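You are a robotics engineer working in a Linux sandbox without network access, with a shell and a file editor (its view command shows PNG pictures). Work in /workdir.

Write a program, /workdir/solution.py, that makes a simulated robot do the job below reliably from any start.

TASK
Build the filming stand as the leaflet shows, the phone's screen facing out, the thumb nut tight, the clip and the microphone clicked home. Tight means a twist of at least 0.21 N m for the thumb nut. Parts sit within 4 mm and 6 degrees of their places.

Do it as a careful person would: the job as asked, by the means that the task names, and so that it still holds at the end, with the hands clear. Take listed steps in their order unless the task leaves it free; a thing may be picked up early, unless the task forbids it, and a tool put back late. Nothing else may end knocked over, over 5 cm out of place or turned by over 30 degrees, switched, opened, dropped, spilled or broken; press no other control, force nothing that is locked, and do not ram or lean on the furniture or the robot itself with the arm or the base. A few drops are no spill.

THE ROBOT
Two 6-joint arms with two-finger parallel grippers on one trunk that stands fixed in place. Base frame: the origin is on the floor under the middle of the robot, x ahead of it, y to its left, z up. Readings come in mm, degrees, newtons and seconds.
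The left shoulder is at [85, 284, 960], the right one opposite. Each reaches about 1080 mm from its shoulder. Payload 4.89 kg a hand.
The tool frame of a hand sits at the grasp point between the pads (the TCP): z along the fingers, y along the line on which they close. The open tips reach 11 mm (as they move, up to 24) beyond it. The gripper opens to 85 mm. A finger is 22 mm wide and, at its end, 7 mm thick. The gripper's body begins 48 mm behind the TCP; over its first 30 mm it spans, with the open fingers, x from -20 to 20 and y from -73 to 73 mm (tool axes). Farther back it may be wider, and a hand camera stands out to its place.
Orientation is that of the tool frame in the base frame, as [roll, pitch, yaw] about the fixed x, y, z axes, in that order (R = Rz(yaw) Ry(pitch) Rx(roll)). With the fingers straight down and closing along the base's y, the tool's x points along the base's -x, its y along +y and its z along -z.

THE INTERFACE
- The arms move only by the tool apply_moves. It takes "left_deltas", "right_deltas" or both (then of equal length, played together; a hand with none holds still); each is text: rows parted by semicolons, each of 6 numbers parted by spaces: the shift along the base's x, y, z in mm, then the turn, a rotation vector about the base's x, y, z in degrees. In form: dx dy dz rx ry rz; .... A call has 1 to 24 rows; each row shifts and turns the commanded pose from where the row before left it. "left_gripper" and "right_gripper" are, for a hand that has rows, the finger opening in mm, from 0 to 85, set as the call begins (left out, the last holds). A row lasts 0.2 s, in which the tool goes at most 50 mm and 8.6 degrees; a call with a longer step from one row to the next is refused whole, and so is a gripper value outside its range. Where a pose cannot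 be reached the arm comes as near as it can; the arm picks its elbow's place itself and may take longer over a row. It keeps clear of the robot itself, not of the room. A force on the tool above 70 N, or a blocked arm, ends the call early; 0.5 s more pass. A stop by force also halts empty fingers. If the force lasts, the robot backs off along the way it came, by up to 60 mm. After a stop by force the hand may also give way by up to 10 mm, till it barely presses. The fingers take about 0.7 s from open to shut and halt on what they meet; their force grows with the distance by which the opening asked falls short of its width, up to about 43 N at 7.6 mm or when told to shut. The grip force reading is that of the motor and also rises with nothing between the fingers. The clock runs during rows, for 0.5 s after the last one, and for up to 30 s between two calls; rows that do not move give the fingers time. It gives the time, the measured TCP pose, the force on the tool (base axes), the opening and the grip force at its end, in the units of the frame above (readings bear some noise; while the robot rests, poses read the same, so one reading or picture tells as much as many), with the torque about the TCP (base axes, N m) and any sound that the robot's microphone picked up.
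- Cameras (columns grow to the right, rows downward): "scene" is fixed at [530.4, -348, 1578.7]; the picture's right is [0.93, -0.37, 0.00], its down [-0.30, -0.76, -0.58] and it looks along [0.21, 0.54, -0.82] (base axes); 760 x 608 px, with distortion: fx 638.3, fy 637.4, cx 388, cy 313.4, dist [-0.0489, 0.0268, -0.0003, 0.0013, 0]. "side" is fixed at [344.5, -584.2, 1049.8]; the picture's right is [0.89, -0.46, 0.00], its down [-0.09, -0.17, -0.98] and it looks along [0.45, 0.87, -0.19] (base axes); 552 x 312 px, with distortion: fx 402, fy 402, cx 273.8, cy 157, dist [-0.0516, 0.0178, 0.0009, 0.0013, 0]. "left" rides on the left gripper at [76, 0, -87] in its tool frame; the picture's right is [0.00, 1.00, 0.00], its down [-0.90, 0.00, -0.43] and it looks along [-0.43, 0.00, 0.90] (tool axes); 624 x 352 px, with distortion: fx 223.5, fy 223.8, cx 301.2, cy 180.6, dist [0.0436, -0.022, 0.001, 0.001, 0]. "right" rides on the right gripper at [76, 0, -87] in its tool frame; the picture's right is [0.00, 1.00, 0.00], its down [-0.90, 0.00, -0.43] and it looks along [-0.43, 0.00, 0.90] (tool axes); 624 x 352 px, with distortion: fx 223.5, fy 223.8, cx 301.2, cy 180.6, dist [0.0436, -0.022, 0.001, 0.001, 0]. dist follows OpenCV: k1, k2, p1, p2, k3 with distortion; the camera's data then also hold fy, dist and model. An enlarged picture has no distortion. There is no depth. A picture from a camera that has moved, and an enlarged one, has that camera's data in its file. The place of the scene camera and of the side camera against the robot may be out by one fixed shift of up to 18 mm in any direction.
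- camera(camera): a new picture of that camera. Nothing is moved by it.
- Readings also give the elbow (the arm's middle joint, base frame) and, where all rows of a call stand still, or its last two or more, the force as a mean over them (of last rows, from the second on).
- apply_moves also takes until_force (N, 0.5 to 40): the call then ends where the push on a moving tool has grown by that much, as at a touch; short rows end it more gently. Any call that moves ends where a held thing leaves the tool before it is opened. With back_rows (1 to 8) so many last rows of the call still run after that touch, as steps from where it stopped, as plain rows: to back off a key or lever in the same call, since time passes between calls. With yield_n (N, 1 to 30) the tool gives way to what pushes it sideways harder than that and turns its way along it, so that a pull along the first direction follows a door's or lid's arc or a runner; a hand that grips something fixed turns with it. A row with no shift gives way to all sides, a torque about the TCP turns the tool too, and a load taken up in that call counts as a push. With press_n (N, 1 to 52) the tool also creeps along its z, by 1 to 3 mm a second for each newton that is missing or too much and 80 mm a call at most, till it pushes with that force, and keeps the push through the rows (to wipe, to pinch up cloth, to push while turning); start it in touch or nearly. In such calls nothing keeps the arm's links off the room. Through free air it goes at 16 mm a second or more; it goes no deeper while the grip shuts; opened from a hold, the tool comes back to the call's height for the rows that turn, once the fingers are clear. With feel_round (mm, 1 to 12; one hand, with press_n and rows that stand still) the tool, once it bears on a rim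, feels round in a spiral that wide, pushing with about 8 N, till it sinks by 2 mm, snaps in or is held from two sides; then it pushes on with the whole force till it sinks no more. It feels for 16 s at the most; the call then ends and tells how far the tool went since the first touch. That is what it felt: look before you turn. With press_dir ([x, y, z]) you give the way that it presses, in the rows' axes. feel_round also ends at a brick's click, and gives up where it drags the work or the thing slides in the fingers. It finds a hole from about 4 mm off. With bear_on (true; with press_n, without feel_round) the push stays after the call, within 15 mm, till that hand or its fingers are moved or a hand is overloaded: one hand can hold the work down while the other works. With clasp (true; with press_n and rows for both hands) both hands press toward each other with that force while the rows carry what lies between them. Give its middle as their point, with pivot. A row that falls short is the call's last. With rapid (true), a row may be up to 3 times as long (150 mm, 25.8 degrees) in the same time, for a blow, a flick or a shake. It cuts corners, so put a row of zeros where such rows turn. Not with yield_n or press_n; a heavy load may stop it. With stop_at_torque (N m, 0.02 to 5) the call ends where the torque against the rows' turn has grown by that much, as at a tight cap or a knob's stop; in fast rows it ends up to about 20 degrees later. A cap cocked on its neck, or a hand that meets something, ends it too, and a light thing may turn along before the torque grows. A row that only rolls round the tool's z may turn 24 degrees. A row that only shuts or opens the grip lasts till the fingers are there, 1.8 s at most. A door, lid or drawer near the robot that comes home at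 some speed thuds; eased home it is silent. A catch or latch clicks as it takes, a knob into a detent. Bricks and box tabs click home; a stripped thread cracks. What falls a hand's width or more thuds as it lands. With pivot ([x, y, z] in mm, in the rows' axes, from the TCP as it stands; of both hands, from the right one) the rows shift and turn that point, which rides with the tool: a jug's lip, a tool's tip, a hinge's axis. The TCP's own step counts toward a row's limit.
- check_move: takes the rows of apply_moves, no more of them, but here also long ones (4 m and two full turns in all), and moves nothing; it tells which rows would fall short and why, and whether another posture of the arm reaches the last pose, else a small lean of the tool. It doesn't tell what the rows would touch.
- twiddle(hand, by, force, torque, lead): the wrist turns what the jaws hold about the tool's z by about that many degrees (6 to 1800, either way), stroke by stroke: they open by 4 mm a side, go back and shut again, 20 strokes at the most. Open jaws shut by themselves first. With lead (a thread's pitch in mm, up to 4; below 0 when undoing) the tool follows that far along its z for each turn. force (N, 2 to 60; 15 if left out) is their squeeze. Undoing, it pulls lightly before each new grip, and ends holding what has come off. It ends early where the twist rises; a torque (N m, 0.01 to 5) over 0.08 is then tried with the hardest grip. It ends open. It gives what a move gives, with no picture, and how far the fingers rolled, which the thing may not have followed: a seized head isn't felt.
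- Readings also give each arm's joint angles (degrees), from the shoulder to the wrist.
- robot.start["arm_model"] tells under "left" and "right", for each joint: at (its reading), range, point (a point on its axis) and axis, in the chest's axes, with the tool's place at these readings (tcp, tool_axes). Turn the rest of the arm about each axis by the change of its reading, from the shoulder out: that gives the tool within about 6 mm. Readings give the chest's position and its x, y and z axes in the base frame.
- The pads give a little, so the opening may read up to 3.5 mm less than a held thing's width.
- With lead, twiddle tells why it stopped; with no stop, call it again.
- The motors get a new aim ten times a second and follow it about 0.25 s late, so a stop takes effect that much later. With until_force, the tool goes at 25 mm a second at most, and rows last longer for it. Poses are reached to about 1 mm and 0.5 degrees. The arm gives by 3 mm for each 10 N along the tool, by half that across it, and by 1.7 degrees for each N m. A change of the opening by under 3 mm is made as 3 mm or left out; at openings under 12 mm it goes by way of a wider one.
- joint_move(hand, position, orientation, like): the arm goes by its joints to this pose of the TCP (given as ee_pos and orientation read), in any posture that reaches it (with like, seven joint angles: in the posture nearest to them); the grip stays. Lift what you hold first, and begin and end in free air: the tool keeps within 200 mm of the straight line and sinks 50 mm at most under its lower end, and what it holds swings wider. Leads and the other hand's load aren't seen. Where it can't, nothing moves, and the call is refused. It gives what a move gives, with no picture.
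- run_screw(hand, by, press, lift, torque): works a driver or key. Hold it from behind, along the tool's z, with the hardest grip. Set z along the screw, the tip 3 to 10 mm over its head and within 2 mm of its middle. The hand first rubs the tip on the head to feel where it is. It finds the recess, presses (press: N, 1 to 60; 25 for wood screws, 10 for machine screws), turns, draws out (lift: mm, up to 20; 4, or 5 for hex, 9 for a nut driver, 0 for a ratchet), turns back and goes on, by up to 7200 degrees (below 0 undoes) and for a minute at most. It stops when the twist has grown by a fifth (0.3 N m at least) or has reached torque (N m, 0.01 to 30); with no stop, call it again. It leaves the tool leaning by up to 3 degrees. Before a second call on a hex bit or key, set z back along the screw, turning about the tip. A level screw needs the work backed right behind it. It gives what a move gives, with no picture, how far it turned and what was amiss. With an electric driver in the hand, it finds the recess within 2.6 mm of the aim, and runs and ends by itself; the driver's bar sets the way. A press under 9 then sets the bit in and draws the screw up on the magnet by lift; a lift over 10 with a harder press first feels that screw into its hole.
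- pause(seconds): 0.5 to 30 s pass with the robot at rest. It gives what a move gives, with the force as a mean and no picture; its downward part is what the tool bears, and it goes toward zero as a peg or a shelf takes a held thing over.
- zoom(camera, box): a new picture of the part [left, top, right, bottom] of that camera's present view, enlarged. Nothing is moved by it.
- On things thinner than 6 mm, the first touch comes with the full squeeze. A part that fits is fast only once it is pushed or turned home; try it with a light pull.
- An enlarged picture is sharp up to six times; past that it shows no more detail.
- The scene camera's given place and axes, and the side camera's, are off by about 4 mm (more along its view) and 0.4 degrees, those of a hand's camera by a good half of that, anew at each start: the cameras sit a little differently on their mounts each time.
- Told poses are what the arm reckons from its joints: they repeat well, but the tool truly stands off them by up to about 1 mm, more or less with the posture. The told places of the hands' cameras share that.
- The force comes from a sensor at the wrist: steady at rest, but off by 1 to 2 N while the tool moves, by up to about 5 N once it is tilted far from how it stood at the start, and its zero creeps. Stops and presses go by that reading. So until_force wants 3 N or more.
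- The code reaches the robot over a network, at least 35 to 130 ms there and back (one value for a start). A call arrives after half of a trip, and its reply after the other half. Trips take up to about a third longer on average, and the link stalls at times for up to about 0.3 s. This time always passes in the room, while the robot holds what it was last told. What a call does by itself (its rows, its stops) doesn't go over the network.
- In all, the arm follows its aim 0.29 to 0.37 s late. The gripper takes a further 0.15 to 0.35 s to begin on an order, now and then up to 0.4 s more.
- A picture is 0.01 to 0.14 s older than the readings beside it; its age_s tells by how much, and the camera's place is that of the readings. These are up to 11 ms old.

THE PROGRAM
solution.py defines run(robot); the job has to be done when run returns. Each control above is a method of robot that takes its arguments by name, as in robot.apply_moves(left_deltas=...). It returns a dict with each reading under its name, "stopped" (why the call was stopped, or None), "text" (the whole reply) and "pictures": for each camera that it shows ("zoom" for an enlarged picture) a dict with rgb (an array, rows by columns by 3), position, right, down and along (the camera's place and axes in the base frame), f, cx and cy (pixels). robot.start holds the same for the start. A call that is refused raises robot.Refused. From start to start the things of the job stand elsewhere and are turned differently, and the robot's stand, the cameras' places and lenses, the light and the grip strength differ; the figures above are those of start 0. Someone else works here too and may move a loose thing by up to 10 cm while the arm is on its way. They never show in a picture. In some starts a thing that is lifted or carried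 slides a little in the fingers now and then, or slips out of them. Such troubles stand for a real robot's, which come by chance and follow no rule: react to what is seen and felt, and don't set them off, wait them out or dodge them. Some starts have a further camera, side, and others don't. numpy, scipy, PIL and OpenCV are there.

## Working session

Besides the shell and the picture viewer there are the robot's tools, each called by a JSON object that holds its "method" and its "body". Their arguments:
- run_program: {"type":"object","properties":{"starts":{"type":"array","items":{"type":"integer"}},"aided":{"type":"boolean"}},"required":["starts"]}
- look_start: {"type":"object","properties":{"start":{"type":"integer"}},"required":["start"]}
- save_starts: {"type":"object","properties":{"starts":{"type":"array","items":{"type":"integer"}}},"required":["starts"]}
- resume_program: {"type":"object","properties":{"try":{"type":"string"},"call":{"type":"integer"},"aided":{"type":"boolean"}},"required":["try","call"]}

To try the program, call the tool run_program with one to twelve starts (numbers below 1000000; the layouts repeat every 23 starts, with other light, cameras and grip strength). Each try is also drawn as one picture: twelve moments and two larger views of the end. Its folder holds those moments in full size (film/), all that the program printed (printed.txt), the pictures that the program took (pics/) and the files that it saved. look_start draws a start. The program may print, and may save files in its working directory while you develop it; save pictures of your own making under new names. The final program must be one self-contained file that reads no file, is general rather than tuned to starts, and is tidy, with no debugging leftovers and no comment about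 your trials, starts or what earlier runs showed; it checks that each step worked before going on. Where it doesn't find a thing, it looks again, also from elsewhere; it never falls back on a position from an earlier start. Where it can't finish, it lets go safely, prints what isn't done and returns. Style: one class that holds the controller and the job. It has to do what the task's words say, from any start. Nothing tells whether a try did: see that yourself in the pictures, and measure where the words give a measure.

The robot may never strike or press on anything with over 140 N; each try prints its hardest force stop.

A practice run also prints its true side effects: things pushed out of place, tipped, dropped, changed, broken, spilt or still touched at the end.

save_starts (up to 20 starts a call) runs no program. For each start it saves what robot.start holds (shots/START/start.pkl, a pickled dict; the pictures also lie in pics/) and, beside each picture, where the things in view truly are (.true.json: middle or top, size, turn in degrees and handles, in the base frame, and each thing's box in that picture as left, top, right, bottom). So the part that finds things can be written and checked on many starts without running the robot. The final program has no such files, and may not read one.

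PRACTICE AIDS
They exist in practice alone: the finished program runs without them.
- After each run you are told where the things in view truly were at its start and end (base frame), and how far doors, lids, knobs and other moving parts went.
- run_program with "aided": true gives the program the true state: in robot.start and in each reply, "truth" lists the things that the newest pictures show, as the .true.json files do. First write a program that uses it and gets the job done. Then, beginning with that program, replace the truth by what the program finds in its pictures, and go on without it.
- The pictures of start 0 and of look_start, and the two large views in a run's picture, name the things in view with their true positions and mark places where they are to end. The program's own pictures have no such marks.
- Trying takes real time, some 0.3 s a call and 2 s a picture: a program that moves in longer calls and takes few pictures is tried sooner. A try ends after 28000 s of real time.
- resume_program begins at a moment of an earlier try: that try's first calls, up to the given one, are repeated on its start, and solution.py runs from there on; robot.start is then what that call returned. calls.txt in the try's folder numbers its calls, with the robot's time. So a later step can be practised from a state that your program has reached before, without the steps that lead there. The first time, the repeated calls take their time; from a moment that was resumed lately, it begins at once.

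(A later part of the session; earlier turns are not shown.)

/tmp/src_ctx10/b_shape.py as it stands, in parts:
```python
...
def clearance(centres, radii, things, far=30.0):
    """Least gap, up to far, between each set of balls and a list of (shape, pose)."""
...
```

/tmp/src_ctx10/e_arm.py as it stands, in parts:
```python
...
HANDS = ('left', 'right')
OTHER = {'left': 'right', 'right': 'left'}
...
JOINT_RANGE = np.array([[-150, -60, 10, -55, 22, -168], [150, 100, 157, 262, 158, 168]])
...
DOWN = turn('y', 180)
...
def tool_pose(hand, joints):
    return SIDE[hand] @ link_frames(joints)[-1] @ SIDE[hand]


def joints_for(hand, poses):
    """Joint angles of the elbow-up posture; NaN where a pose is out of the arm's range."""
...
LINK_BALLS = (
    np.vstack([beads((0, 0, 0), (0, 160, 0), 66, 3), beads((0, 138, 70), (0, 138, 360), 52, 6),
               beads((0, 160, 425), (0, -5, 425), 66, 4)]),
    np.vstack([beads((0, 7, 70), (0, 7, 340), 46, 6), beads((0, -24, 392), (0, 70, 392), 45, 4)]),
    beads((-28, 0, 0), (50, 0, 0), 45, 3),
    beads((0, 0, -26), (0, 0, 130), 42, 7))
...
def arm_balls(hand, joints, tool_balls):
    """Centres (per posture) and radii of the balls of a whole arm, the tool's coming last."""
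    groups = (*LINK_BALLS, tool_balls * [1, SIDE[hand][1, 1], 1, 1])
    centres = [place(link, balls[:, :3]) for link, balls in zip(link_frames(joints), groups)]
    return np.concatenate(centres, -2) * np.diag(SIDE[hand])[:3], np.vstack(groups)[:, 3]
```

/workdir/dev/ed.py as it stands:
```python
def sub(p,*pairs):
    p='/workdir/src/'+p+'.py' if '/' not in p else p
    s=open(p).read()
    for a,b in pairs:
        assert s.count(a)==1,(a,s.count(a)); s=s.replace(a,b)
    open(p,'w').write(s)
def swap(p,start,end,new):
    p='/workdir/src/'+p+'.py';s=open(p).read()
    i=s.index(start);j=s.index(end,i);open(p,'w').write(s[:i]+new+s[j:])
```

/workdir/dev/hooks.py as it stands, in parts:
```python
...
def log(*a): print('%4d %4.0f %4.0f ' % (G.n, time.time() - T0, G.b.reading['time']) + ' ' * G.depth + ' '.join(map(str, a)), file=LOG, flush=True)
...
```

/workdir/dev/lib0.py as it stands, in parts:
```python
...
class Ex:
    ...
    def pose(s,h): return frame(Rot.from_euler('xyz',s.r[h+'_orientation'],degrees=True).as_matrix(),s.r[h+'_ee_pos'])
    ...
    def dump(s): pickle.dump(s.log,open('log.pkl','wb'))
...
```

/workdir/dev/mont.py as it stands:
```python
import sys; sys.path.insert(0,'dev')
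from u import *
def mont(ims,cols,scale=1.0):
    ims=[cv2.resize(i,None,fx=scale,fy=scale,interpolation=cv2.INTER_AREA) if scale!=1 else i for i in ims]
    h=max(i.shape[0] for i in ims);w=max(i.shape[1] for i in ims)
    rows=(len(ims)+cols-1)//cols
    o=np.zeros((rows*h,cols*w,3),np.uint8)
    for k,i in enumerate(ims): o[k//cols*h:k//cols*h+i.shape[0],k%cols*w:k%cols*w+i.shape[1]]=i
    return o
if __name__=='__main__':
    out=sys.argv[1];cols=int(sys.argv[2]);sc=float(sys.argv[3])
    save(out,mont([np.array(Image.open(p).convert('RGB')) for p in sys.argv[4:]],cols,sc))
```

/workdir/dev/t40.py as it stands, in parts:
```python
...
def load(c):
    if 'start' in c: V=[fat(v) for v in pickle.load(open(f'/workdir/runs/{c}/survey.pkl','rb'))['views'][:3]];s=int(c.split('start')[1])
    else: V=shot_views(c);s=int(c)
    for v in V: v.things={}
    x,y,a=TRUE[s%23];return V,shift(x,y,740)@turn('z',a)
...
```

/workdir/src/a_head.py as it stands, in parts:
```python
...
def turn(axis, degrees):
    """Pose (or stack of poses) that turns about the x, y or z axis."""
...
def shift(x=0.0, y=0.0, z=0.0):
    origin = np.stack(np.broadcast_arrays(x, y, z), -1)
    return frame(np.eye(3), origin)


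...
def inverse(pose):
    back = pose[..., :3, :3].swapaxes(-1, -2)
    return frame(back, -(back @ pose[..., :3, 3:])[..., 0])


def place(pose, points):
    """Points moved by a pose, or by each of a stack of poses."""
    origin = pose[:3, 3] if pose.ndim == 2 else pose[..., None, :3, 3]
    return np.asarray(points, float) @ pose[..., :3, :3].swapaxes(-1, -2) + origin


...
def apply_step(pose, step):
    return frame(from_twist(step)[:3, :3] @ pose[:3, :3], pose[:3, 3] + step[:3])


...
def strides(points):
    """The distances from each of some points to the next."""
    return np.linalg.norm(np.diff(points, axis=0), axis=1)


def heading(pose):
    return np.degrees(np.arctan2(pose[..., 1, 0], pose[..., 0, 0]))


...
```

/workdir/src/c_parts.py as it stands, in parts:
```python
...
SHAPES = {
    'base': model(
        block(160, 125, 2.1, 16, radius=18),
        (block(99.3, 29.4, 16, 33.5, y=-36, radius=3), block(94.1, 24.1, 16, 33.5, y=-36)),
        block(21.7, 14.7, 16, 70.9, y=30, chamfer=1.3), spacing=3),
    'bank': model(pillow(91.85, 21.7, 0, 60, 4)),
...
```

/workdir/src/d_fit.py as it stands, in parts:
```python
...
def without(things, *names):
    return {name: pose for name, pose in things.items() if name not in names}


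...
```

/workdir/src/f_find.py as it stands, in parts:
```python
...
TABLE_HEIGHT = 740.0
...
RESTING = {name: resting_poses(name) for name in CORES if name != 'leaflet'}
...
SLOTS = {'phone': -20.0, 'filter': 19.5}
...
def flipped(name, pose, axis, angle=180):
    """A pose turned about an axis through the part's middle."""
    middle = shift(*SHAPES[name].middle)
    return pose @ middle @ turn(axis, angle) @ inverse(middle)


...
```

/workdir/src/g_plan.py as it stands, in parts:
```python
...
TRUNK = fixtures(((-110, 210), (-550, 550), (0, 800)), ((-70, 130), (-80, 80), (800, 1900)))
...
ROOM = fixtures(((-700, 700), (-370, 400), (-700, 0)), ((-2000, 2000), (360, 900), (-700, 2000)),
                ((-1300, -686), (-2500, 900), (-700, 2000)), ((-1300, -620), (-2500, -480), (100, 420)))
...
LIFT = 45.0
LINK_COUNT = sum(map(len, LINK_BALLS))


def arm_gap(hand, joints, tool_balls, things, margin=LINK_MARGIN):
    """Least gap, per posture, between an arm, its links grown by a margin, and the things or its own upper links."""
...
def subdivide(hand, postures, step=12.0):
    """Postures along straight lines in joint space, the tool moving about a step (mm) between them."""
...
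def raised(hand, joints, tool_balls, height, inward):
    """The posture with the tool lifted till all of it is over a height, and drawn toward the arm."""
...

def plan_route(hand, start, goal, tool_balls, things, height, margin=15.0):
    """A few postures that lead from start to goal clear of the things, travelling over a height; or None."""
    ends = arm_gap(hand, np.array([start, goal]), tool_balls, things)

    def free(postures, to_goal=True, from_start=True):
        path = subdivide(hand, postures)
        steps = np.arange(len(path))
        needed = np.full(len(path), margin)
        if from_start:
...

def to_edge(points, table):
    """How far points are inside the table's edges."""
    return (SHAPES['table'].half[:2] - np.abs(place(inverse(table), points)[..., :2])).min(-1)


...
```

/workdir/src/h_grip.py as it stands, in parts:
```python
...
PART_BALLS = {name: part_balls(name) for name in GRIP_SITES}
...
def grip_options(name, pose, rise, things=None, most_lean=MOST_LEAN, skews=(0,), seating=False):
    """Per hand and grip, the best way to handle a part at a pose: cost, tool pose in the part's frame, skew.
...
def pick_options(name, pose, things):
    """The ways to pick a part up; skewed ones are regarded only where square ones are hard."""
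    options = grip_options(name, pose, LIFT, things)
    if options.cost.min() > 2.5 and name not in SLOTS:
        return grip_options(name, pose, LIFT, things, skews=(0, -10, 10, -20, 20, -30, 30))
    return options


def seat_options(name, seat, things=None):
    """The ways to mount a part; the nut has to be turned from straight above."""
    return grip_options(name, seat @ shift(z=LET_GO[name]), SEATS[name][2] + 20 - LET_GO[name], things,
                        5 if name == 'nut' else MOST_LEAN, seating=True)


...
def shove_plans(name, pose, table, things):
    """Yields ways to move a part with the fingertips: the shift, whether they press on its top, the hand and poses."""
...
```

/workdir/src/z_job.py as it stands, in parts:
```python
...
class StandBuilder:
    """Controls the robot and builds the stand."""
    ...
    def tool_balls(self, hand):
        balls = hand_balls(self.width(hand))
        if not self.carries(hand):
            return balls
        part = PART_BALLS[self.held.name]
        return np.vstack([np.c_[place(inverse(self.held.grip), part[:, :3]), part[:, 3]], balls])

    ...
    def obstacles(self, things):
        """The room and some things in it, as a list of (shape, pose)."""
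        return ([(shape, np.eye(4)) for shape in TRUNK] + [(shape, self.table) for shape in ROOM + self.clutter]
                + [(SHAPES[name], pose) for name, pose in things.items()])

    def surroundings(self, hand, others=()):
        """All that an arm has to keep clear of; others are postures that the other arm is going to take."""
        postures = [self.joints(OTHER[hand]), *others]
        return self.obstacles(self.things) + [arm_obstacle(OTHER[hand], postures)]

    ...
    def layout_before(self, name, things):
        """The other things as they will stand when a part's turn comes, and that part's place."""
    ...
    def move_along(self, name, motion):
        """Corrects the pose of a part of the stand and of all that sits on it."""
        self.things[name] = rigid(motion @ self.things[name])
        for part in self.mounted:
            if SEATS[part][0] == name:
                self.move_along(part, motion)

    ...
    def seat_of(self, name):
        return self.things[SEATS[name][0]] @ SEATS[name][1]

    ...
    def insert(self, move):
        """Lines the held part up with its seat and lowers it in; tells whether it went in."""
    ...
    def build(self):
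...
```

```bash
cd /workdir/dev && cat > t62.py <<'E'
from vis import *
L=[]
for f in sorted(glob.glob('w2_*.pkl')):
    b=StandBuilder.__new__(StandBuilder);b.__dict__.update(pickle.load(open(f,'rb')));L.append(b)
    R={n:inverse(b.table)@p for n,p in b.things.items()}
    gaps=[min(clearance(place(b.things[n],PART_BALLS[n][:,:3]),0.0,[(SHAPES[m],b.things[m])],200.) for m in b.things if m!=n and not (n in SLOTS)) for n in PART_BALLS if n not in SLOTS]
    print(f,'table',b.table[:2,3].round(),'%.0f'%heading(b.table),' '.join('%s %.0f %.0f %.0f'%(n,*R[n][:2,3],heading(R[n])) for n in('base','bar','rest','leaflet')),'gaps',np.sort(gaps)[:3].round())
for n in b.things:
    P=np.array([(inverse(b.table)@b.things[n])[:2,3] for b in L]);print(n,P.min(0).round(),P.max(0).round())
E
OMP_NUM_THREADS=1 python t62.py
```

```text
w2_0.pkl table [960. -36.] -90 base -117 -181 -175 bar -268 -186 94 rest 118 -140 9 leaflet -195 81 -4 gaps [32. 32. 32.]
w2_1.pkl table [960. -42.] -90 base -136 -144 -121 bar -287 -165 90 rest 88 -186 9 leaflet -190 110 -4 gaps [24. 27. 34.]
w2_10.pkl table [ 573. -776.] -135 base -93 -175 -94 bar -300 -194 120 rest 112 -147 4 leaflet -110 108 -3 gaps [29. 33. 35.]
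w2_11.pkl table [1008.  -42.] -90 base -107 -143 -3 bar -283 -150 -96 rest 124 -200 15 leaflet -99 63 1 gaps [21. 21. 24.]
w2_12.pkl table [954. -42.] -90 base -173 -144 79 bar -309 -154 88 rest 120 -151 32 leaflet -169 81 -5 gaps [22. 22. 28.]
w2_13.pkl table [960. -42.] -90 base -136 -57 122 bar -293 -167 90 rest 102 -161 9 leaflet -91 105 1 gaps [19. 33. 34.]
w2_14.pkl table [1008.  -90.] -90 base -143 -136 7 bar -299 -172 96 rest 122 -202 15 leaflet -213 100 -8 gaps [24. 38. 40.]
w2_15.pkl table [1008.  -54.] -90 base -156 -138 5 bar -330 -154 87 rest 86 -207 4 leaflet -104 89 9 gaps [27. 29. 32.]
w2_16.pkl table [954. -90.] -90 base -111 -55 82 bar -287 -136 85 rest 112 -173 -6 leaflet -164 112 -9 gaps [27. 27. 33.]
w2_17.pkl table [960. -36.] -90 base -91 -70 104 bar -295 -127 -70 rest 92 -194 -2 leaflet -43 87 4 gaps [40. 40. 40.]
w2_2.pkl table [ 573. -776.] -135 base -136 -90 81 bar -306 -200 89 rest 52 -183 -18 leaflet -136 104 1 gaps [40. 40. 42.]
w2_3.pkl table [1002.  -90.] -90 base -133 -175 159 bar -287 -140 91 rest 69 -147 3 leaflet -139 52 -0 gaps [21. 21. 22.]
w2_4.pkl table [954. -54.] -90 base -166 -150 99 bar -327 -176 84 rest 10 -123 10 leaflet -155 67 -3 gaps [22. 29. 35.]
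w2_5.pkl table [960. -24.] -90 base -96 -112 3 bar -265 -118 91 rest 89 -256 8 leaflet -165 38 -0 gaps [18. 23. 26.]
w2_6.pkl table [960. -42.] -90 base -95 -144 -174 bar -267 -102 90 rest 95 -190 -2 leaflet -218 98 1 gaps [28. 28. 35.]
w2_8.pkl table [1002.  -42.] -90 base -150 -101 -1 bar -302 -113 90 rest 96 -235 13 leaflet -100 114 5 gaps [19. 21. 28.]
w2_9.pkl table [ 721. -628.] -135 base -121 -227 -3 bar -303 -106 -84 rest 138 -172 6 leaflet -68 71 5 gaps [16. 17. 18.]
leaflet [-218.   38.] [-43. 114.]
base [-173. -227.] [-91. -55.]
bar [-330. -200.] [-265. -102.]
rest [  10. -256.] [ 138. -123.]
phone [  13. -276.] [ 140. -143.]
filter [   6. -236.] [ 136. -101.]
bank [-152. -308.] [182.  10.]
cradle [-95. -86.] [148.  62.]
battery [-596. -287.] [45. 72.]
foam [-556. -298.] [-54.   8.]
nut [-362. -309.] [178.  53.]
clip [-434. -327.] [17. 44.]
mic [-589. -346.] [-204.   49.]
light [-614. -263.] [-390.   75.]
pole [-594. -238.] [-158.   33.]
```

```bash
cd /workdir/dev && cat > synth.py <<'E'
# kinematic dry run on synthetic layouts: python synth.py first last
from vis import *
import traceback
RANGES=dict(base=(-180,-85,-230,-50),bar=(-335,-260,-205,-100),rest=(10,140,-260,-120),leaflet=(-220,-40,38,115),bank=(-160,190,-310,20),cradle=(-100,160,-90,65),
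 battery=(-600,50,-295,75),foam=(-570,-50,-300,15),nut=(-370,185,-312,55),clip=(-440,25,-325,50),mic=(-595,-200,-320,50),light=(-615,-380,-270,78),pole=(-600,-150,-245,40))
TEMPL=sorted(glob.glob('/workdir/dev/w2_*.pkl'))
def safer_route(hand,route,*a): return route
def layout(seed):
    rng=np.random.default_rng(seed);d=pickle.load(open(TEMPL[rng.integers(len(TEMPL))],'rb'));old=d['things'];tb=d['table']
    clut=[(s,tb) for s in d['clutter']]
    while True:
        T={'leaflet':old['leaflet']}
        for n in ('base','bar','rest','cradle','bank','light','pole','battery','foam','mic','nut','clip'):
            for k in range(200):
                x0,x1,y0,y1=RANGES[n];x,y=rng.uniform(x0,x1),rng.uniform(y0,y1)
                yaw={'bar':90+180*rng.integers(2)+rng.normal(0,9),'rest':rng.normal(5,13)}.get(n,rng.uniform(0,360))
                P=tb@shift(x,y)@turn('z',yaw)
                if n=='mic': P=P@shift(-42)@RESTING['mic'][1]
                pts=place(P,SHAPES[n].point[::3])
                if to_edge(pts,tb).min()>15 and clearance(pts,0.0,[(SHAPES[m],p) for m,p in T.items()]+clut,60.)>19: T[n]=P;break
            else: break
        else: break
    for n in SLOTS: T[n]=T['rest']@inverse(old['rest'])@old[n]
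    if rng.random()<.5: T['phone']=flipped('phone',T['phone'],'z')
    d['things']=T;return d,rng
class Dry(StandBuilder):
    def __init__(s,d,rng):
        s.robot=SimpleNamespace(start={'pictures':d['lenses']},Refused=RuntimeError);StandBuilder.__init__(s,s.robot)
        s.table,s.things,s.clutter,s.rng,s.log=d['table'],d['things'],d['clutter'],rng,[]
        s.reading={'text':'','stopped':None};s.T={};s.J={}
        for h,y in zip(HANDS,(420,-420)):
            s.set(h,shift(450,y,1200)@DOWN);s.reading[h+'_width']=85.;s.reading[h+'_wrist_force']=np.zeros(3)
    def set(s,h,P):
        j=joints_for(h,P)
        if np.isnan(j[0]): s.log.append('!unreach');return
        s.T[h],s.J[h]=P,j
    def tool(s,h): return s.T[h]
    def joints(s,h): return s.J[h]
    def rows(s,h,steps,**o):
        for st in steps: s.set(h,apply_step(s.T[h],np.array(st,float)))
    def follow(s,h,poses,**o):
        if poses: s.set(h,poses[-1])
    def call(s,*a,**k): pass
    def grip(s,h,o): s.reading[h+'_width']=s.mv.width if o==0 else o
    def get_bearings(s): pass
    def noise(s,n,a,b):
        P=shift(*s.things[n][:3,3]);s.move_along(n,P@shift(*s.rng.normal(0,a,2))@turn('z',s.rng.normal(0,b))@inverse(P))
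    def locate(s,h,n):
        if n not in SLOTS: s.noise(n,.7,.5)
        return True
    def gauge(s,target,host=None):
        if not hasattr(s.held,'g'): s.held.g=1;s.held.grip=s.held.grip@shift(s.rng.normal(0,.6),0,s.rng.normal(0,.6))@turn('y',s.rng.normal(0,.7))
        return True
    def tighten(s,h): s.noise('bar',.2,.8);return True
    def press(s,*a): s.clicked=True
    def offset(s,n): s.things[n]=s.seat_of(n);s.noise(n,.3,.5);return np.zeros(6)
    def look_for(s,n,around=None):
        s.log.append('!look '+n);raise RuntimeError('lost '+n)
    def shove(s,n): s.log.append('!SHOVE '+n);raise RuntimeError('shove '+n)
    def make_room(s,n): r=StandBuilder.make_room(s,n);s.log.append('room %s %s'%(n,r));return r
    def carry(s,m):
        s.mv=m;r=StandBuilder.carry(s,m)
        if not r: s.log.append('!fail %s %s#%d'%(m.name,m.hand[0],m.index))
        elif m.spot is not None: s.log.append('>'+m.name)
        if m.name=='base' and r: s.noise('base',1,.6)
        return r
for _n in ('reach','come_over','can_leave','pick_up','put_down'):
    def _w(n):
        def f(s,*a):
            r=getattr(StandBuilder,n)(s,*a)
            if not r: s.log.append('!'+n)
            return r
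        setattr(Dry,n,f)
    _w(_n)
if __name__=='__main__':
    for seed in (range(int(sys.argv[1]),int(sys.argv[2])) if sys.argv[1]!='l' else map(int,sys.argv[2:])):
        t=time.time();b=Dry(*layout(seed))
        try: b.build();res='ok'
        except RuntimeError as e: res='FAILED %s'%e
        except Exception: res='CRASH '+traceback.format_exc()[-400:]
        print(seed,'%.0fs'%(time.time()-t),'%.0f %.0f'%tuple(b.table[:2,3]),res,'|',' '.join(b.log)[:300],flush=True)
E
(OMP_NUM_THREADS=1 python synth.py 0 40 > /tmp/s0.txt 2>&1 &  OMP_NUM_THREADS=1 python synth.py 100 140 > /tmp/s1.txt 2>&1 & ) ; sleep 400; cat /tmp/s0.txt /tmp/s1.txt
```

```text
Traceback (most recent call last):
  File "/workdir/dev/synth.py", line 77, in <module>
    t=time.time();b=Dry(*layout(seed))
                    ~~~^^^^^^^^^^^^^^^
  File "/workdir/dev/synth.py", line 28, in __init__
    s.robot=SimpleNamespace(start={'pictures':d['lenses']},Refused=RuntimeError);StandBuilder.__init__(s,s.robot)
                                              ~^^^^^^^^^^
KeyError: 'lenses'
Traceback (most recent call last):
  File "/workdir/dev/synth.py", line 77, in <module>
    t=time.time();b=Dry(*layout(seed))
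                    ~~~^^^^^^^^^^^^^^^
  File "/workdir/dev/synth.py", line 28, in __init__
    s.robot=SimpleNamespace(start={'pictures':d['lenses']},Refused=RuntimeError);StandBuilder.__init__(s,s.robot)
                                              ~^^^^^^^^^^
KeyError: 'lenses'
```

```bash
cd /workdir/dev && sed -i "s/d\['lenses'\]/LENSES/; s/^TEMPL=/LENSES=load_state('030_start46\/state_bank*').lenses\nTEMPL=/" synth.py && OMP_NUM_THREADS=1 timeout 300 python synth.py 0 1
```

```text
0 82s 960 -42 ok | >nut >battery
```

```bash
cd /workdir/dev && (OMP_NUM_THREADS=1 python synth.py 1 30 > /tmp/s0.txt 2>&1 &  OMP_NUM_THREADS=1 python synth.py 100 130 > /tmp/s1.txt 2>&1 ; wait); cat /tmp/s0.txt /tmp/s1.txt
```

```text
Still running in the background as job /tmp/bash_jobs.1000/04f3cbbfc0a0 (pid 13333).
```

```bash
cat /tmp/s0.txt /tmp/s1.txt
```

```text
1 93s 954 -90 ok | >cradle >light >battery >mic
2 74s 960 -42 ok | >base >mic
3 84s 960 -24 ok | >base >mic
4 162s 954 -54 FAILED the battery would not go on | >base >nut !reach !come_over !fail battery l#33 !reach !come_over !fail battery l#64 !reach !come_over !fail battery l#81 !reach !come_over !fail battery l#32 !reach !come_over !fail battery l#65 !reach !come_over !fail battery l#80 !reach !come_over !fail battery l#33 !reach !come_over !fail batter
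5 95s 1002 -90 ok | >base >nut >cradle
6 122s 1008 -54 ok | >nut >cradle >clip >battery >mic
7 155s 721 -628 ok | >clip >battery >mic
8 70s 954 -54 ok | >cradle >clip
9 160s 1008 -54 ok | >base >nut >cradle >battery >mic
10 94s 960 -24 ok | >base >cradle >clip >mic
11 80s 573 -776 ok | 
12 75s 573 -776 ok | >nut
13 148s 1002 -42 ok | >base >nut >light >battery >mic
14 75s 573 -776 ok | 
15 118s 1002 -42 ok | >base >nut >light
16 90s 960 -36 ok | >nut >cradle >clip >battery
17 71s 954 -54 ok | >nut >cradle
18 106s 1002 -42 FAILED shove battery | >base >nut >cradle >mic room battery False !SHOVE battery
19 77s 573 -776 ok | 
20 131s 1002 -42 ok | >base >nut >clip >light >battery
21 79s 960 -42 ok | >base >cradle >mic
22 92s 960 -24 ok | >nut >clip >mic
23 67s 960 -36 FAILED shove mic | >cradle room mic False !SHOVE mic
24 94s 1008 -90 ok | >base >nut >clip >battery >mic
25 103s 954 -90 ok | >base >mic
26 73s 960 -42 ok | >cradle >mic
27 70s 960 -36 ok | >nut >cradle
28 140s 1002 -90 ok | >base
29 85s 1002 -42 ok | >base >cradle >clip >battery
100 78s 960 -24 ok | >clip
101 97s 960 -42 ok | >base >nut >cradle >light >battery >mic
102 83s 1008 -54 ok | >bank >base
103 130s 960 -36 FAILED the phone would not go on | >base >battery !reach !come_over !fail phone l#50 !reach !come_over !fail phone l#50 !reach !come_over !fail phone l#50 !reach !come_over !fail phone l#50 >phone >phone >phone >phone >phone >phone >phone >phone
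104 86s 1002 -90 ok | >nut >cradle >battery >mic
105 65s 954 -42 ok | >base >light
106 90s 960 -36 ok | >base >nut
107 172s 960 -42 FAILED the clip would not go on | >base >battery !reach !come_over !fail clip l#18 !reach !come_over !fail clip l#18 !reach !come_over !fail clip l#18 !reach !come_over !fail clip l#18 !reach !come_over !fail clip l#19 !reach !come_over !fail clip l#19 !reach !come_over !fail clip l#18 !reach !come_over !fail clip l#19 !reach !come_
108 64s 960 -36 ok | >cradle
109 156s 960 -36 ok | >base >light >battery
110 75s 573 -776 ok | >nut
111 142s 954 -90 ok | >base >light >mic !unreach
112 110s 1008 -42 ok | >base >nut
113 78s 954 -42 ok | >nut >light >mic
114 74s 573 -776 ok | 
115 65s 573 -776 ok | 
116 94s 954 -42 ok | >base >nut >cradle
117 84s 573 -776 ok | >nut >mic
118 92s 1008 -90 ok | >base >nut >cradle >clip >battery >mic
119 98s 1008 -54 ok | >base >nut >cradle >light
120 72s 960 -42 ok | >cradle >battery
121 82s 954 -42 ok | >base >nut >clip
122 78s 960 -42 ok | >nut !reach !come_over !fail phone l#51
123 137s 960 -36 FAILED shove mic | >nut >battery room mic False !SHOVE mic
124 169s 960 -42 ok | >bank >base >battery >mic
125 184s 1008 -54 ok | >base >cradle >light >mic
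126 71s 960 -42 FAILED shove mic | >light >battery room mic False !SHOVE mic
127 69s 954 -90 ok | >nut >cradle
128 69s 954 -54 ok | >cradle
129 93s 960 -36 ok | >base >nut >cradle >light
```

```bash
cd /workdir/dev && cat > t63.py <<'E'
import sys
src=open('synth.py').read().split("if __name__")[0];exec(src)
class Stop(Exception): pass
def reach(s,h,pose):
    J=dict(s.J);T=dict(s.T)
    r=StandBuilder.reach(s,h,pose)
    if not r:
        pickle.dump(dict({k:v for k,v in s.__dict__.items() if k not in('robot','lenses')},goal=(h,pose),J0=J,T0=T),open('/tmp/dry_%d.pkl'%seed,'wb'));s.held=None;raise Stop
    return r
Dry.reach=reach
def shove(s,n):
    pickle.dump(dict({k:v for k,v in s.__dict__.items() if k not in('robot','lenses')},goal=n),open('/tmp/dry_%d.pkl'%seed,'wb'));raise Stop
Dry.shove=shove
for seed in map(int,sys.argv[1:]):
    b=Dry(*layout(seed))
    try: b.build()
    except Stop: print(seed,'dumped')
E
sed -i 's/s.held=None;raise Stop/s.held=None;raise Stop/' t63.py; (OMP_NUM_THREADS=1 python t63.py 4 18 23 122 &  OMP_NUM_THREADS=1 python t63.py 103 107 123 126; wait)
```

```text
4 dumped
18 dumped
23 dumped
122 dumped
103 dumped
107 dumped
123 dumped
126 dumped
```

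```bash
cd /workdir/dev && cat > t64.py <<'E'
import sys
src=open('synth.py').read().split("if __name__")[0];exec(src)
def load(seed):
    b=Dry.__new__(Dry);b.__dict__.update(pickle.load(open('/tmp/dry_%d.pkl'%seed,'rb')));b.lenses=LENSES;return b
def who(b,h,j,balls):
    names=['trunk']*len(TRUNK)+['room%d'%i for i in range(len(ROOM))]+['clutter']*len(b.clutter)+list(b.things)+['arm']
    c,r=arm_balls(h,j,balls);o=[]
    for n,t in zip(names,b.surroundings(h)):
        l,g=clearance(c[:LINK_COUNT],r[:LINK_COUNT],[t]),clearance(c[LINK_COUNT:],r[LINK_COUNT:],[t])
        if min(l-12,g)<15: o.append('%s link %.0f tool %.0f'%(n,l,g))
    return o
if __name__=='__main__':
  for seed in map(int,sys.argv[1:]):
    b=load(seed);h,pose=b.goal;balls=b.tool_balls(h);g=joints_for(h,pose)
    print(seed,b.held.name,h,'base',b.things['base'][:2,3],'%.0f'%heading(b.things['base']),'from',b.T[h][:3,3],b.J[h].round(),'to',pose[:3,3],g.round(),'other',b.T[OTHER[h]][:3,3])
    print('  start',who(b,h,b.J[h],balls),'goal',who(b,h,g,balls))
    for m in (15,10,6,3):
        t=time.time();r=plan_route(h,b.J[h],g,balls,b.surroundings(h),TABLE_HEIGHT+165,m);print('   margin',m,r is not None,'%.1fs'%(time.time()-t))
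E
OMP_NUM_THREADS=1 python t64.py 4 103 107 122
```

```text
4 battery left base [858.44  77.73] 33 from [768.42  -8.45 837.12] [ 31.  58.  83. 194. 125.  23.] to [ 935.24  166.65 1024.02] [ -4.  49.  66. 154.  41. -42.] other [ 500. -450. 1290.]
  start ['bar link 30 tool 5'] goal ['light link 30 tool 8']
   margin 15 False 1.6s
   margin 10 False 1.7s
   margin 6 False 1.8s
   margin 3 False 1.7s
103 phone left base [762.8  122.42] -78 from [808.46 -83.9  857.46] [ 25.  72.  17.  88.  90. 113.] to [ 728.57   97.42 1041.37] [ 15.  34.  60.  94.  90. -65.] other [ 500. -450. 1050.]
  start ['bar link 30 tool 13'] goal []
   margin 15 False 1.5s
   margin 10 True 0.3s
   margin 6 True 0.3s
   margin 3 True 0.3s
107 clip left base [821.22  92.69] -88 from [844.22 -50.87 811.82] [ 33.  75.  31. 115. 135.  87.] to [ 840.75   92.5  1063.25] [ 17.  35.  76. 155. 103.  14.] other [ 500. -450. 1050.]
  start ['cradle link 27 tool 30', 'phone link 26 tool 30'] goal []
   margin 15 False 1.6s
   margin 10 True 0.3s
   margin 6 True 0.4s
   margin 3 True 0.0s
122 phone left base [797.97 121.32] 92 from [787.58 -67.89 857.52] [ 25.  63.  35.  98.  90. 136.] to [ 840.38   69.47 1041.37] [ 15.  61.  13.  73.  90. -70.] other [ 500. -450. 1050.]
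  start [] goal []
   margin 15 False 1.4s
   margin 10 True 0.2s
   margin 6 True 0.1s
   margin 3 True 0.1s
```

```bash
cd /workdir && python - <<'E'
import sys; sys.path.insert(0,'dev')
from ed import *
swap('g_plan','def plan_route(','def to_edge(','''def join_routes(leaving, coming, free):
    """Grows random branches on some routes from a start and some from a goal till two of them meet; or gives None."""
    chance, (start, *_), (goal, *_) = np.random.default_rng(0), leaving[0], coming[0]

    def nearest(routes, posture):
        return routes[np.linalg.norm((np.array([route[-1] for route in routes]) - posture) * LEVERS, axis=1).argmin()]

    for attempt in range(2000):
        routes = coming if attempt % 2 else leaving
        aim = start + chance.random(6) * (goal - start) + chance.normal(0, min(10 + attempt / 20, 40), 6)
        route, stride = nearest(routes, aim), chance.choice((15, 50, 200))
        way = aim.clip(JOINT_RANGE[0] + 1, JOINT_RANGE[1] - 1) - route[-1]
        posture = route[-1] + way * min(1, stride / np.linalg.norm(way * LEVERS))
        if free([route[-1], posture]):
            routes.append([*route, posture])
            first, last = nearest(leaving, posture), nearest(coming, posture)
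            if free([first[-1], last[-1]]):
                return first + last[::-1]
    return None


def cut_corners(route, free):
    """A route without the postures that it can do without."""
    if len(route) < 2:
        return route
    reached = next((i for i in range(len(route) - 1, 1, -1) if free([route[0], route[i]])), 1)
    return [route[0], *cut_corners(route[reached:], free)]


def plan_route(hand, start, goal, tool_balls, things, height, margin=15.0):
    """A few postures that lead from start to goal clear of the things, if possible over a height; or None."""
    ends = np.array([start, goal])
    end_gaps, end_places = arm_gap(hand, ends, tool_balls, things), tool_pose(hand, ends)[:, :3, 3]

    def free(postures):
        path = subdivide(hand, postures)
        from_ends = (np.linalg.norm(tool_pose(hand, path)[:, None, :3, 3] - end_places, axis=-1)
                     + 3 * np.abs(path[:, None] - ends).max(-1))
        needed = (end_gaps - 1 + from_ends / 24).min(1).clip(None, margin)
        return (arm_gap(hand, path, tool_balls, things) >= needed).all()

    if strides(end_places)[0] < 120 and free([start, goal]):
        return [start, goal]
    lifts = list(product((0, 70, 140, 230), (0, 100, 220)))
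    vias = [[raised(hand, end, tool_balls, height + more, inward) for more, inward in lifts] for end in ends]
    for first, last in zip(*vias):
        if free([start, first, last, goal]):
            return [start, first, last, goal]
    route = join_routes(*([[end]] + [[end, via] for via in some if free([end, via])] for end, some in zip(ends, vias)),
                        free)
    return route and cut_corners(route, free)


''')
sub('g_plan',("LINK_COUNT = sum(map(len, LINK_BALLS))\n","LINK_COUNT = sum(map(len, LINK_BALLS))\n# About how far the tool goes for a degree of each joint.\nLEVERS = np.array([14, 14, 9, 5, 4, 1.5])\n"))
E
cd dev; cat >> t64.py <<'E'
    r=plan_route(h,b.J[h],g,balls,b.surroundings(h),TABLE_HEIGHT+165)
    if r: print(len(r),tool_pose(h,np.array(r))[:,:3,3].round(), arm_gap(h,subdivide(h,r),balls,b.surroundings(h)).round())
E
sed -i 's/(15,10,6,3)/(15,6)/' t64.py; OMP_NUM_THREADS=1 python t64.py 4 103 107 122
```

```text
4 battery left base [858.44  77.73] 33 from [768.42  -8.45 837.12] [ 31.  58.  83. 194. 125.  23.] to [ 935.24  166.65 1024.02] [ -4.  49.  66. 154.  41. -42.] other [ 500. -450. 1290.]
  start ['bar link 30 tool 5'] goal ['light link 30 tool 8']
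   margin 15 True 0.8s
   margin 6 True 0.9s
4 [[ 768.   -8.  837.]
 [ 604. -292.  979.]
 [ 887.   -7. 1153.]
 [ 935.  167. 1024.]] [ 5.  5.  7.  8. 10. 13. 15. 12. 12. 15. 14. 14. 14. 17. 23. 29. 30. 30. 30. 30. 30. 30. 30. 30. 30. 30. 30. 30. 30. 30. 30. 30. 30. 30. 30. 27. 24. 23. 23. 23. 22. 23.
 24. 28. 30. 30. 30. 30. 30. 30. 30. 30. 30. 30. 30. 30. 30. 30. 30. 30. 30. 30. 30. 30. 30. 30. 30. 30. 30. 30. 30. 30. 30. 30. 30. 30. 30. 30. 30. 30. 30. 30. 30. 30.
 30. 30. 30. 30. 30. 30. 30. 30. 30. 30. 30. 30. 30. 30. 30. 30. 30. 30. 30. 30. 30. 30. 30. 30. 30. 30. 30. 30. 30. 30. 30. 30. 29. 23. 18. 14. 10.  9. 14. 13.  8.]
103 phone left base [762.8  122.42] -78 from [808.46 -83.9  857.46] [ 25.  72.  17.  88.  90. 113.] to [ 728.57   97.42 1041.37] [ 15.  34.  60.  94.  90. -65.] other [ 500. -450. 1050.]
  start ['bar link 30 tool 13'] goal []
   margin 15 True 0.8s
   margin 6 True 0.3s
4 [[ 808.  -84.  857.]
 [ 755. -134.  844.]
 [ 694.  -30. 1105.]
 [ 729.   97. 1041.]] [13. 14. 16. 17. 20. 19. 19. 19. 20. 21. 23. 27. 30. 30. 28. 25. 23. 22. 22. 22. 23. 23. 23. 24. 25. 27. 28. 29. 30. 30. 30. 30. 30. 30. 30. 30. 30. 30. 30. 30. 30. 30.
 30. 30. 30. 30. 30. 30. 30. 30. 30. 30. 30. 30. 30. 30. 30. 30. 30. 30. 30. 30. 30. 30. 30. 30. 30. 30. 30. 30. 30. 30. 30. 30. 30. 30. 30. 30. 30. 30. 30. 30. 30. 29.
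 26. 24. 22. 21. 19.]
107 clip left base [821.22  92.69] -88 from [844.22 -50.87 811.82] [ 33.  75.  31. 115. 135.  87.] to [ 840.75   92.5  1063.25] [ 17.  35.  76. 155. 103.  14.] other [ 500. -450. 1050.]
  start ['cradle link 27 tool 30', 'phone link 26 tool 30'] goal []
   margin 15 True 0.3s
   margin 6 True 0.2s
4 [[ 844.  -51.  812.]
 [ 739.  -78.  863.]
 [ 802.  -46. 1155.]
 [ 841.   92. 1063.]] [14. 18. 21. 25. 28. 30. 30. 30. 30. 30. 30. 30. 30. 30. 30. 30. 30. 28. 26. 24. 24. 26. 30. 30. 30. 30. 30. 30. 30. 30. 30. 30. 30. 30. 30. 30. 30. 30. 29. 29. 29. 29.
 29. 29. 29. 29. 29. 29. 29. 29. 29. 30. 30. 30. 30. 30. 30. 30. 30. 30. 30. 30. 30. 30. 30. 30. 30. 30. 30. 30. 30. 30. 30.]
122 phone left base [797.97 121.32] 92 from [787.58 -67.89 857.52] [ 25.  63.  35.  98.  90. 136.] to [ 840.38   69.47 1041.37] [ 15.  61.  13.  73.  90. -70.] other [ 500. -450. 1050.]
  start [] goal []
   margin 15 True 0.4s
   margin 6 True 0.1s
5 [[ 788.  -68.  858.]
 [ 658.  -92.  928.]
 [ 851.  -15. 1133.]
 [ 923.   97. 1121.]
 [ 840.   69. 1041.]] [18. 17. 16. 16. 16. 17. 18. 19. 20. 22. 24. 26. 28. 30. 30. 30. 30. 30. 30. 30. 30. 30. 30. 30. 30. 30. 30. 30. 30. 30. 30. 30. 30. 30. 30. 30. 30. 30. 30. 30. 30. 30.
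 30. 30. 30. 30. 30. 30. 30. 30. 30. 30. 30. 30. 30. 30. 30. 30. 30. 30. 30. 30. 30. 30. 30. 30. 30. 30. 30. 30. 30. 30. 30. 30. 30. 30. 30. 30. 30. 30. 30. 30. 30. 30.
 30. 30. 30. 30. 30. 30. 30. 30. 30. 30. 30. 30. 30. 30. 30. 30. 30. 30. 30. 30. 30. 30. 30. 30. 30. 30. 30. 30. 30. 30. 30. 27. 21.]
```

```bash
cd /workdir/dev && cat > t65.py <<'E'
exec(open('t64.py').read().split("if __name__=='__main__':\n  for")[0])
for seed in map(int,sys.argv[1:]):
    b=load(seed);n=b.goal;here=b.things[n];later,seat=b.layout_before(n,b.things)
    print(seed,n,'here',here[:3,3],(inverse(b.table)@here)[:2,3],'axis',here[:3,2],'base',b.things['base'][:2,3],'%.0f'%heading(b.things['base']))
    f=lambda o:(np.isfinite(o.cost).sum(1),o.cost.min().round(1))
    print('  seat',f(seat_options(n,seat,later)),'take',f(pick_options(n,here,later)),'take room only',f(pick_options(n,here,b.obstacles({}))),'free',f(grip_options(n,here,LIFT)))
    print('  near',[(m,int(clearance(place(here,PART_BALLS[n][:,:3]),0.0,[(SHAPES[m],p)],200.))) for m,p in b.things.items() if m!=n and np.linalg.norm(p[:2,3]-here[:2,3])<200])
    t=time.time();p=next(shove_plans(n,here,b.table,b.obstacles(without(b.things,n))),None);print('  shove',p and p[:3],'%.0fs'%(time.time()-t))
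E
OMP_NUM_THREADS=1 timeout 550 python t65.py 18 23 123 126
```

```text
18 battery here [1055.2   -53.93  740.  ] [11.93 53.2 ] axis [0. 0. 1.] base [783.76  51.06] 101
  seat (array([36,  9]), np.float64(0.5)) take (array([0, 0]), np.float64(inf)) take room only (array([ 0, 10]), np.float64(8.0)) free (array([ 0, 10]), np.float64(2.2))
  near [('leaflet', 52)]
  shove None 14s
23 mic here [1023.26  511.61  754.71] [-547.61   63.26] axis [-0.88  0.47 -0.08] base [753.16  83.06] -143
  seat (array([36, 24]), np.float64(0.2)) take (array([0, 0]), np.float64(inf)) take room only (array([0, 0]), np.float64(inf)) free (array([32,  0]), np.float64(0.2))
  near []
  shove (array([ -95.  , -164.54,    0.  ]), False, 'left') 2s
123 mic here [648.11 292.39 754.71] [-328.39 -311.89] axis [ 0.43  0.9  -0.08] base [769.66 138.89] -158
  seat (array([34, 30]), np.float64(0.2)) take (array([44,  8]), np.float64(0.0)) take room only (array([44, 28]), np.float64(0.0)) free (array([64, 28]), np.float64(0.0))
  near [('base', 115), ('bank', 131), ('cradle', 196), ('phone', 200), ('clip', 200)]
  shove (array([ 10.35, -38.64,   0.  ]), False, 'left') 5s
126 mic here [796.36 546.72 754.71] [-588.72 -163.64] axis [-1.    0.05 -0.08] base [741.9   48.53] -53
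  seat (array([52, 16]), np.float64(0.1)) take (array([0, 0]), np.float64(inf)) take room only (array([0, 0]), np.float64(inf)) free (array([52,  0]), np.float64(0.0))
  near [('foam', 29)]
  shove (array([-77.27, -20.71,   0.  ]), True, 'left') 2s
```

```bash
cd /workdir && ls src dev | head -120 && wc -l src/*.py && awk 'length>120' src/*.py | head
```

```text
dev:
__pycache__
bad0.pkl
bad1.pkl
cal1.py
cal2.pkl
cal2.py
cal3.py
dims.py
e1.py
e2.py
e3.py
e4.py
e5.py
e6.py
ed.py
ex0.py
fake.py
falls0.pkl
falls1.pkl
flat.pkl
flow.sh
hooks.py
leaf.png
leaf.py
leaf_a.png
leaf_b.png
lg.sh
lib0.py
m1.png
m2.png
make.py
mech.py
mem.sh
mont.py
o.png
o1.txt
o10.png
o2.txt
o3.png
o_bank.png
o_bar.png
o_base.png
o_battery.png
o_clip.png
o_cradle.png
o_filter.png
o_foam.png
o_light.png
o_mic.png
o_nut.png
o_phone.png
o_pole.png
o_rest.png
odd.sh
p40.pkl
par.py
show.py
solid.pkl
st.py
state_light_470.pkl
synth.py
t1.py
t10.py
t11.py
t12.py
t13.py
t14.py
t15.py
t16.py
t17.py
t18.py
t19.py
t2.py
t20.py
t21.py
t22.py
t23.py
t24.py
t25.py
t26.py
t27.py
t28.py
t29.py
t3.py
t30.py
t31.py
t32.py
t33.py
t34.py
t35.py
t36.py
t37.py
t38.py
t39.py
t4.py
t40.py
t41.py
t42.py
t43.py
t44.py
t45.py
t46.py
t47.py
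t48.py
t49.py
t5.py
t50.py
t51.py
t52.py
t53.py
t54.py
t6.py
t60.py
t61.py
t62.py
t63.py
t64.py
t65.py
t7.py
    94 src/a_head.py
   165 src/b_shape.py
    66 src/c_parts.py
   195 src/d_fit.py
    90 src/e_arm.py
   426 src/f_find.py
   221 src/g_plan.py
   274 src/h_grip.py
   981 src/z_job.py
  2512 total
```

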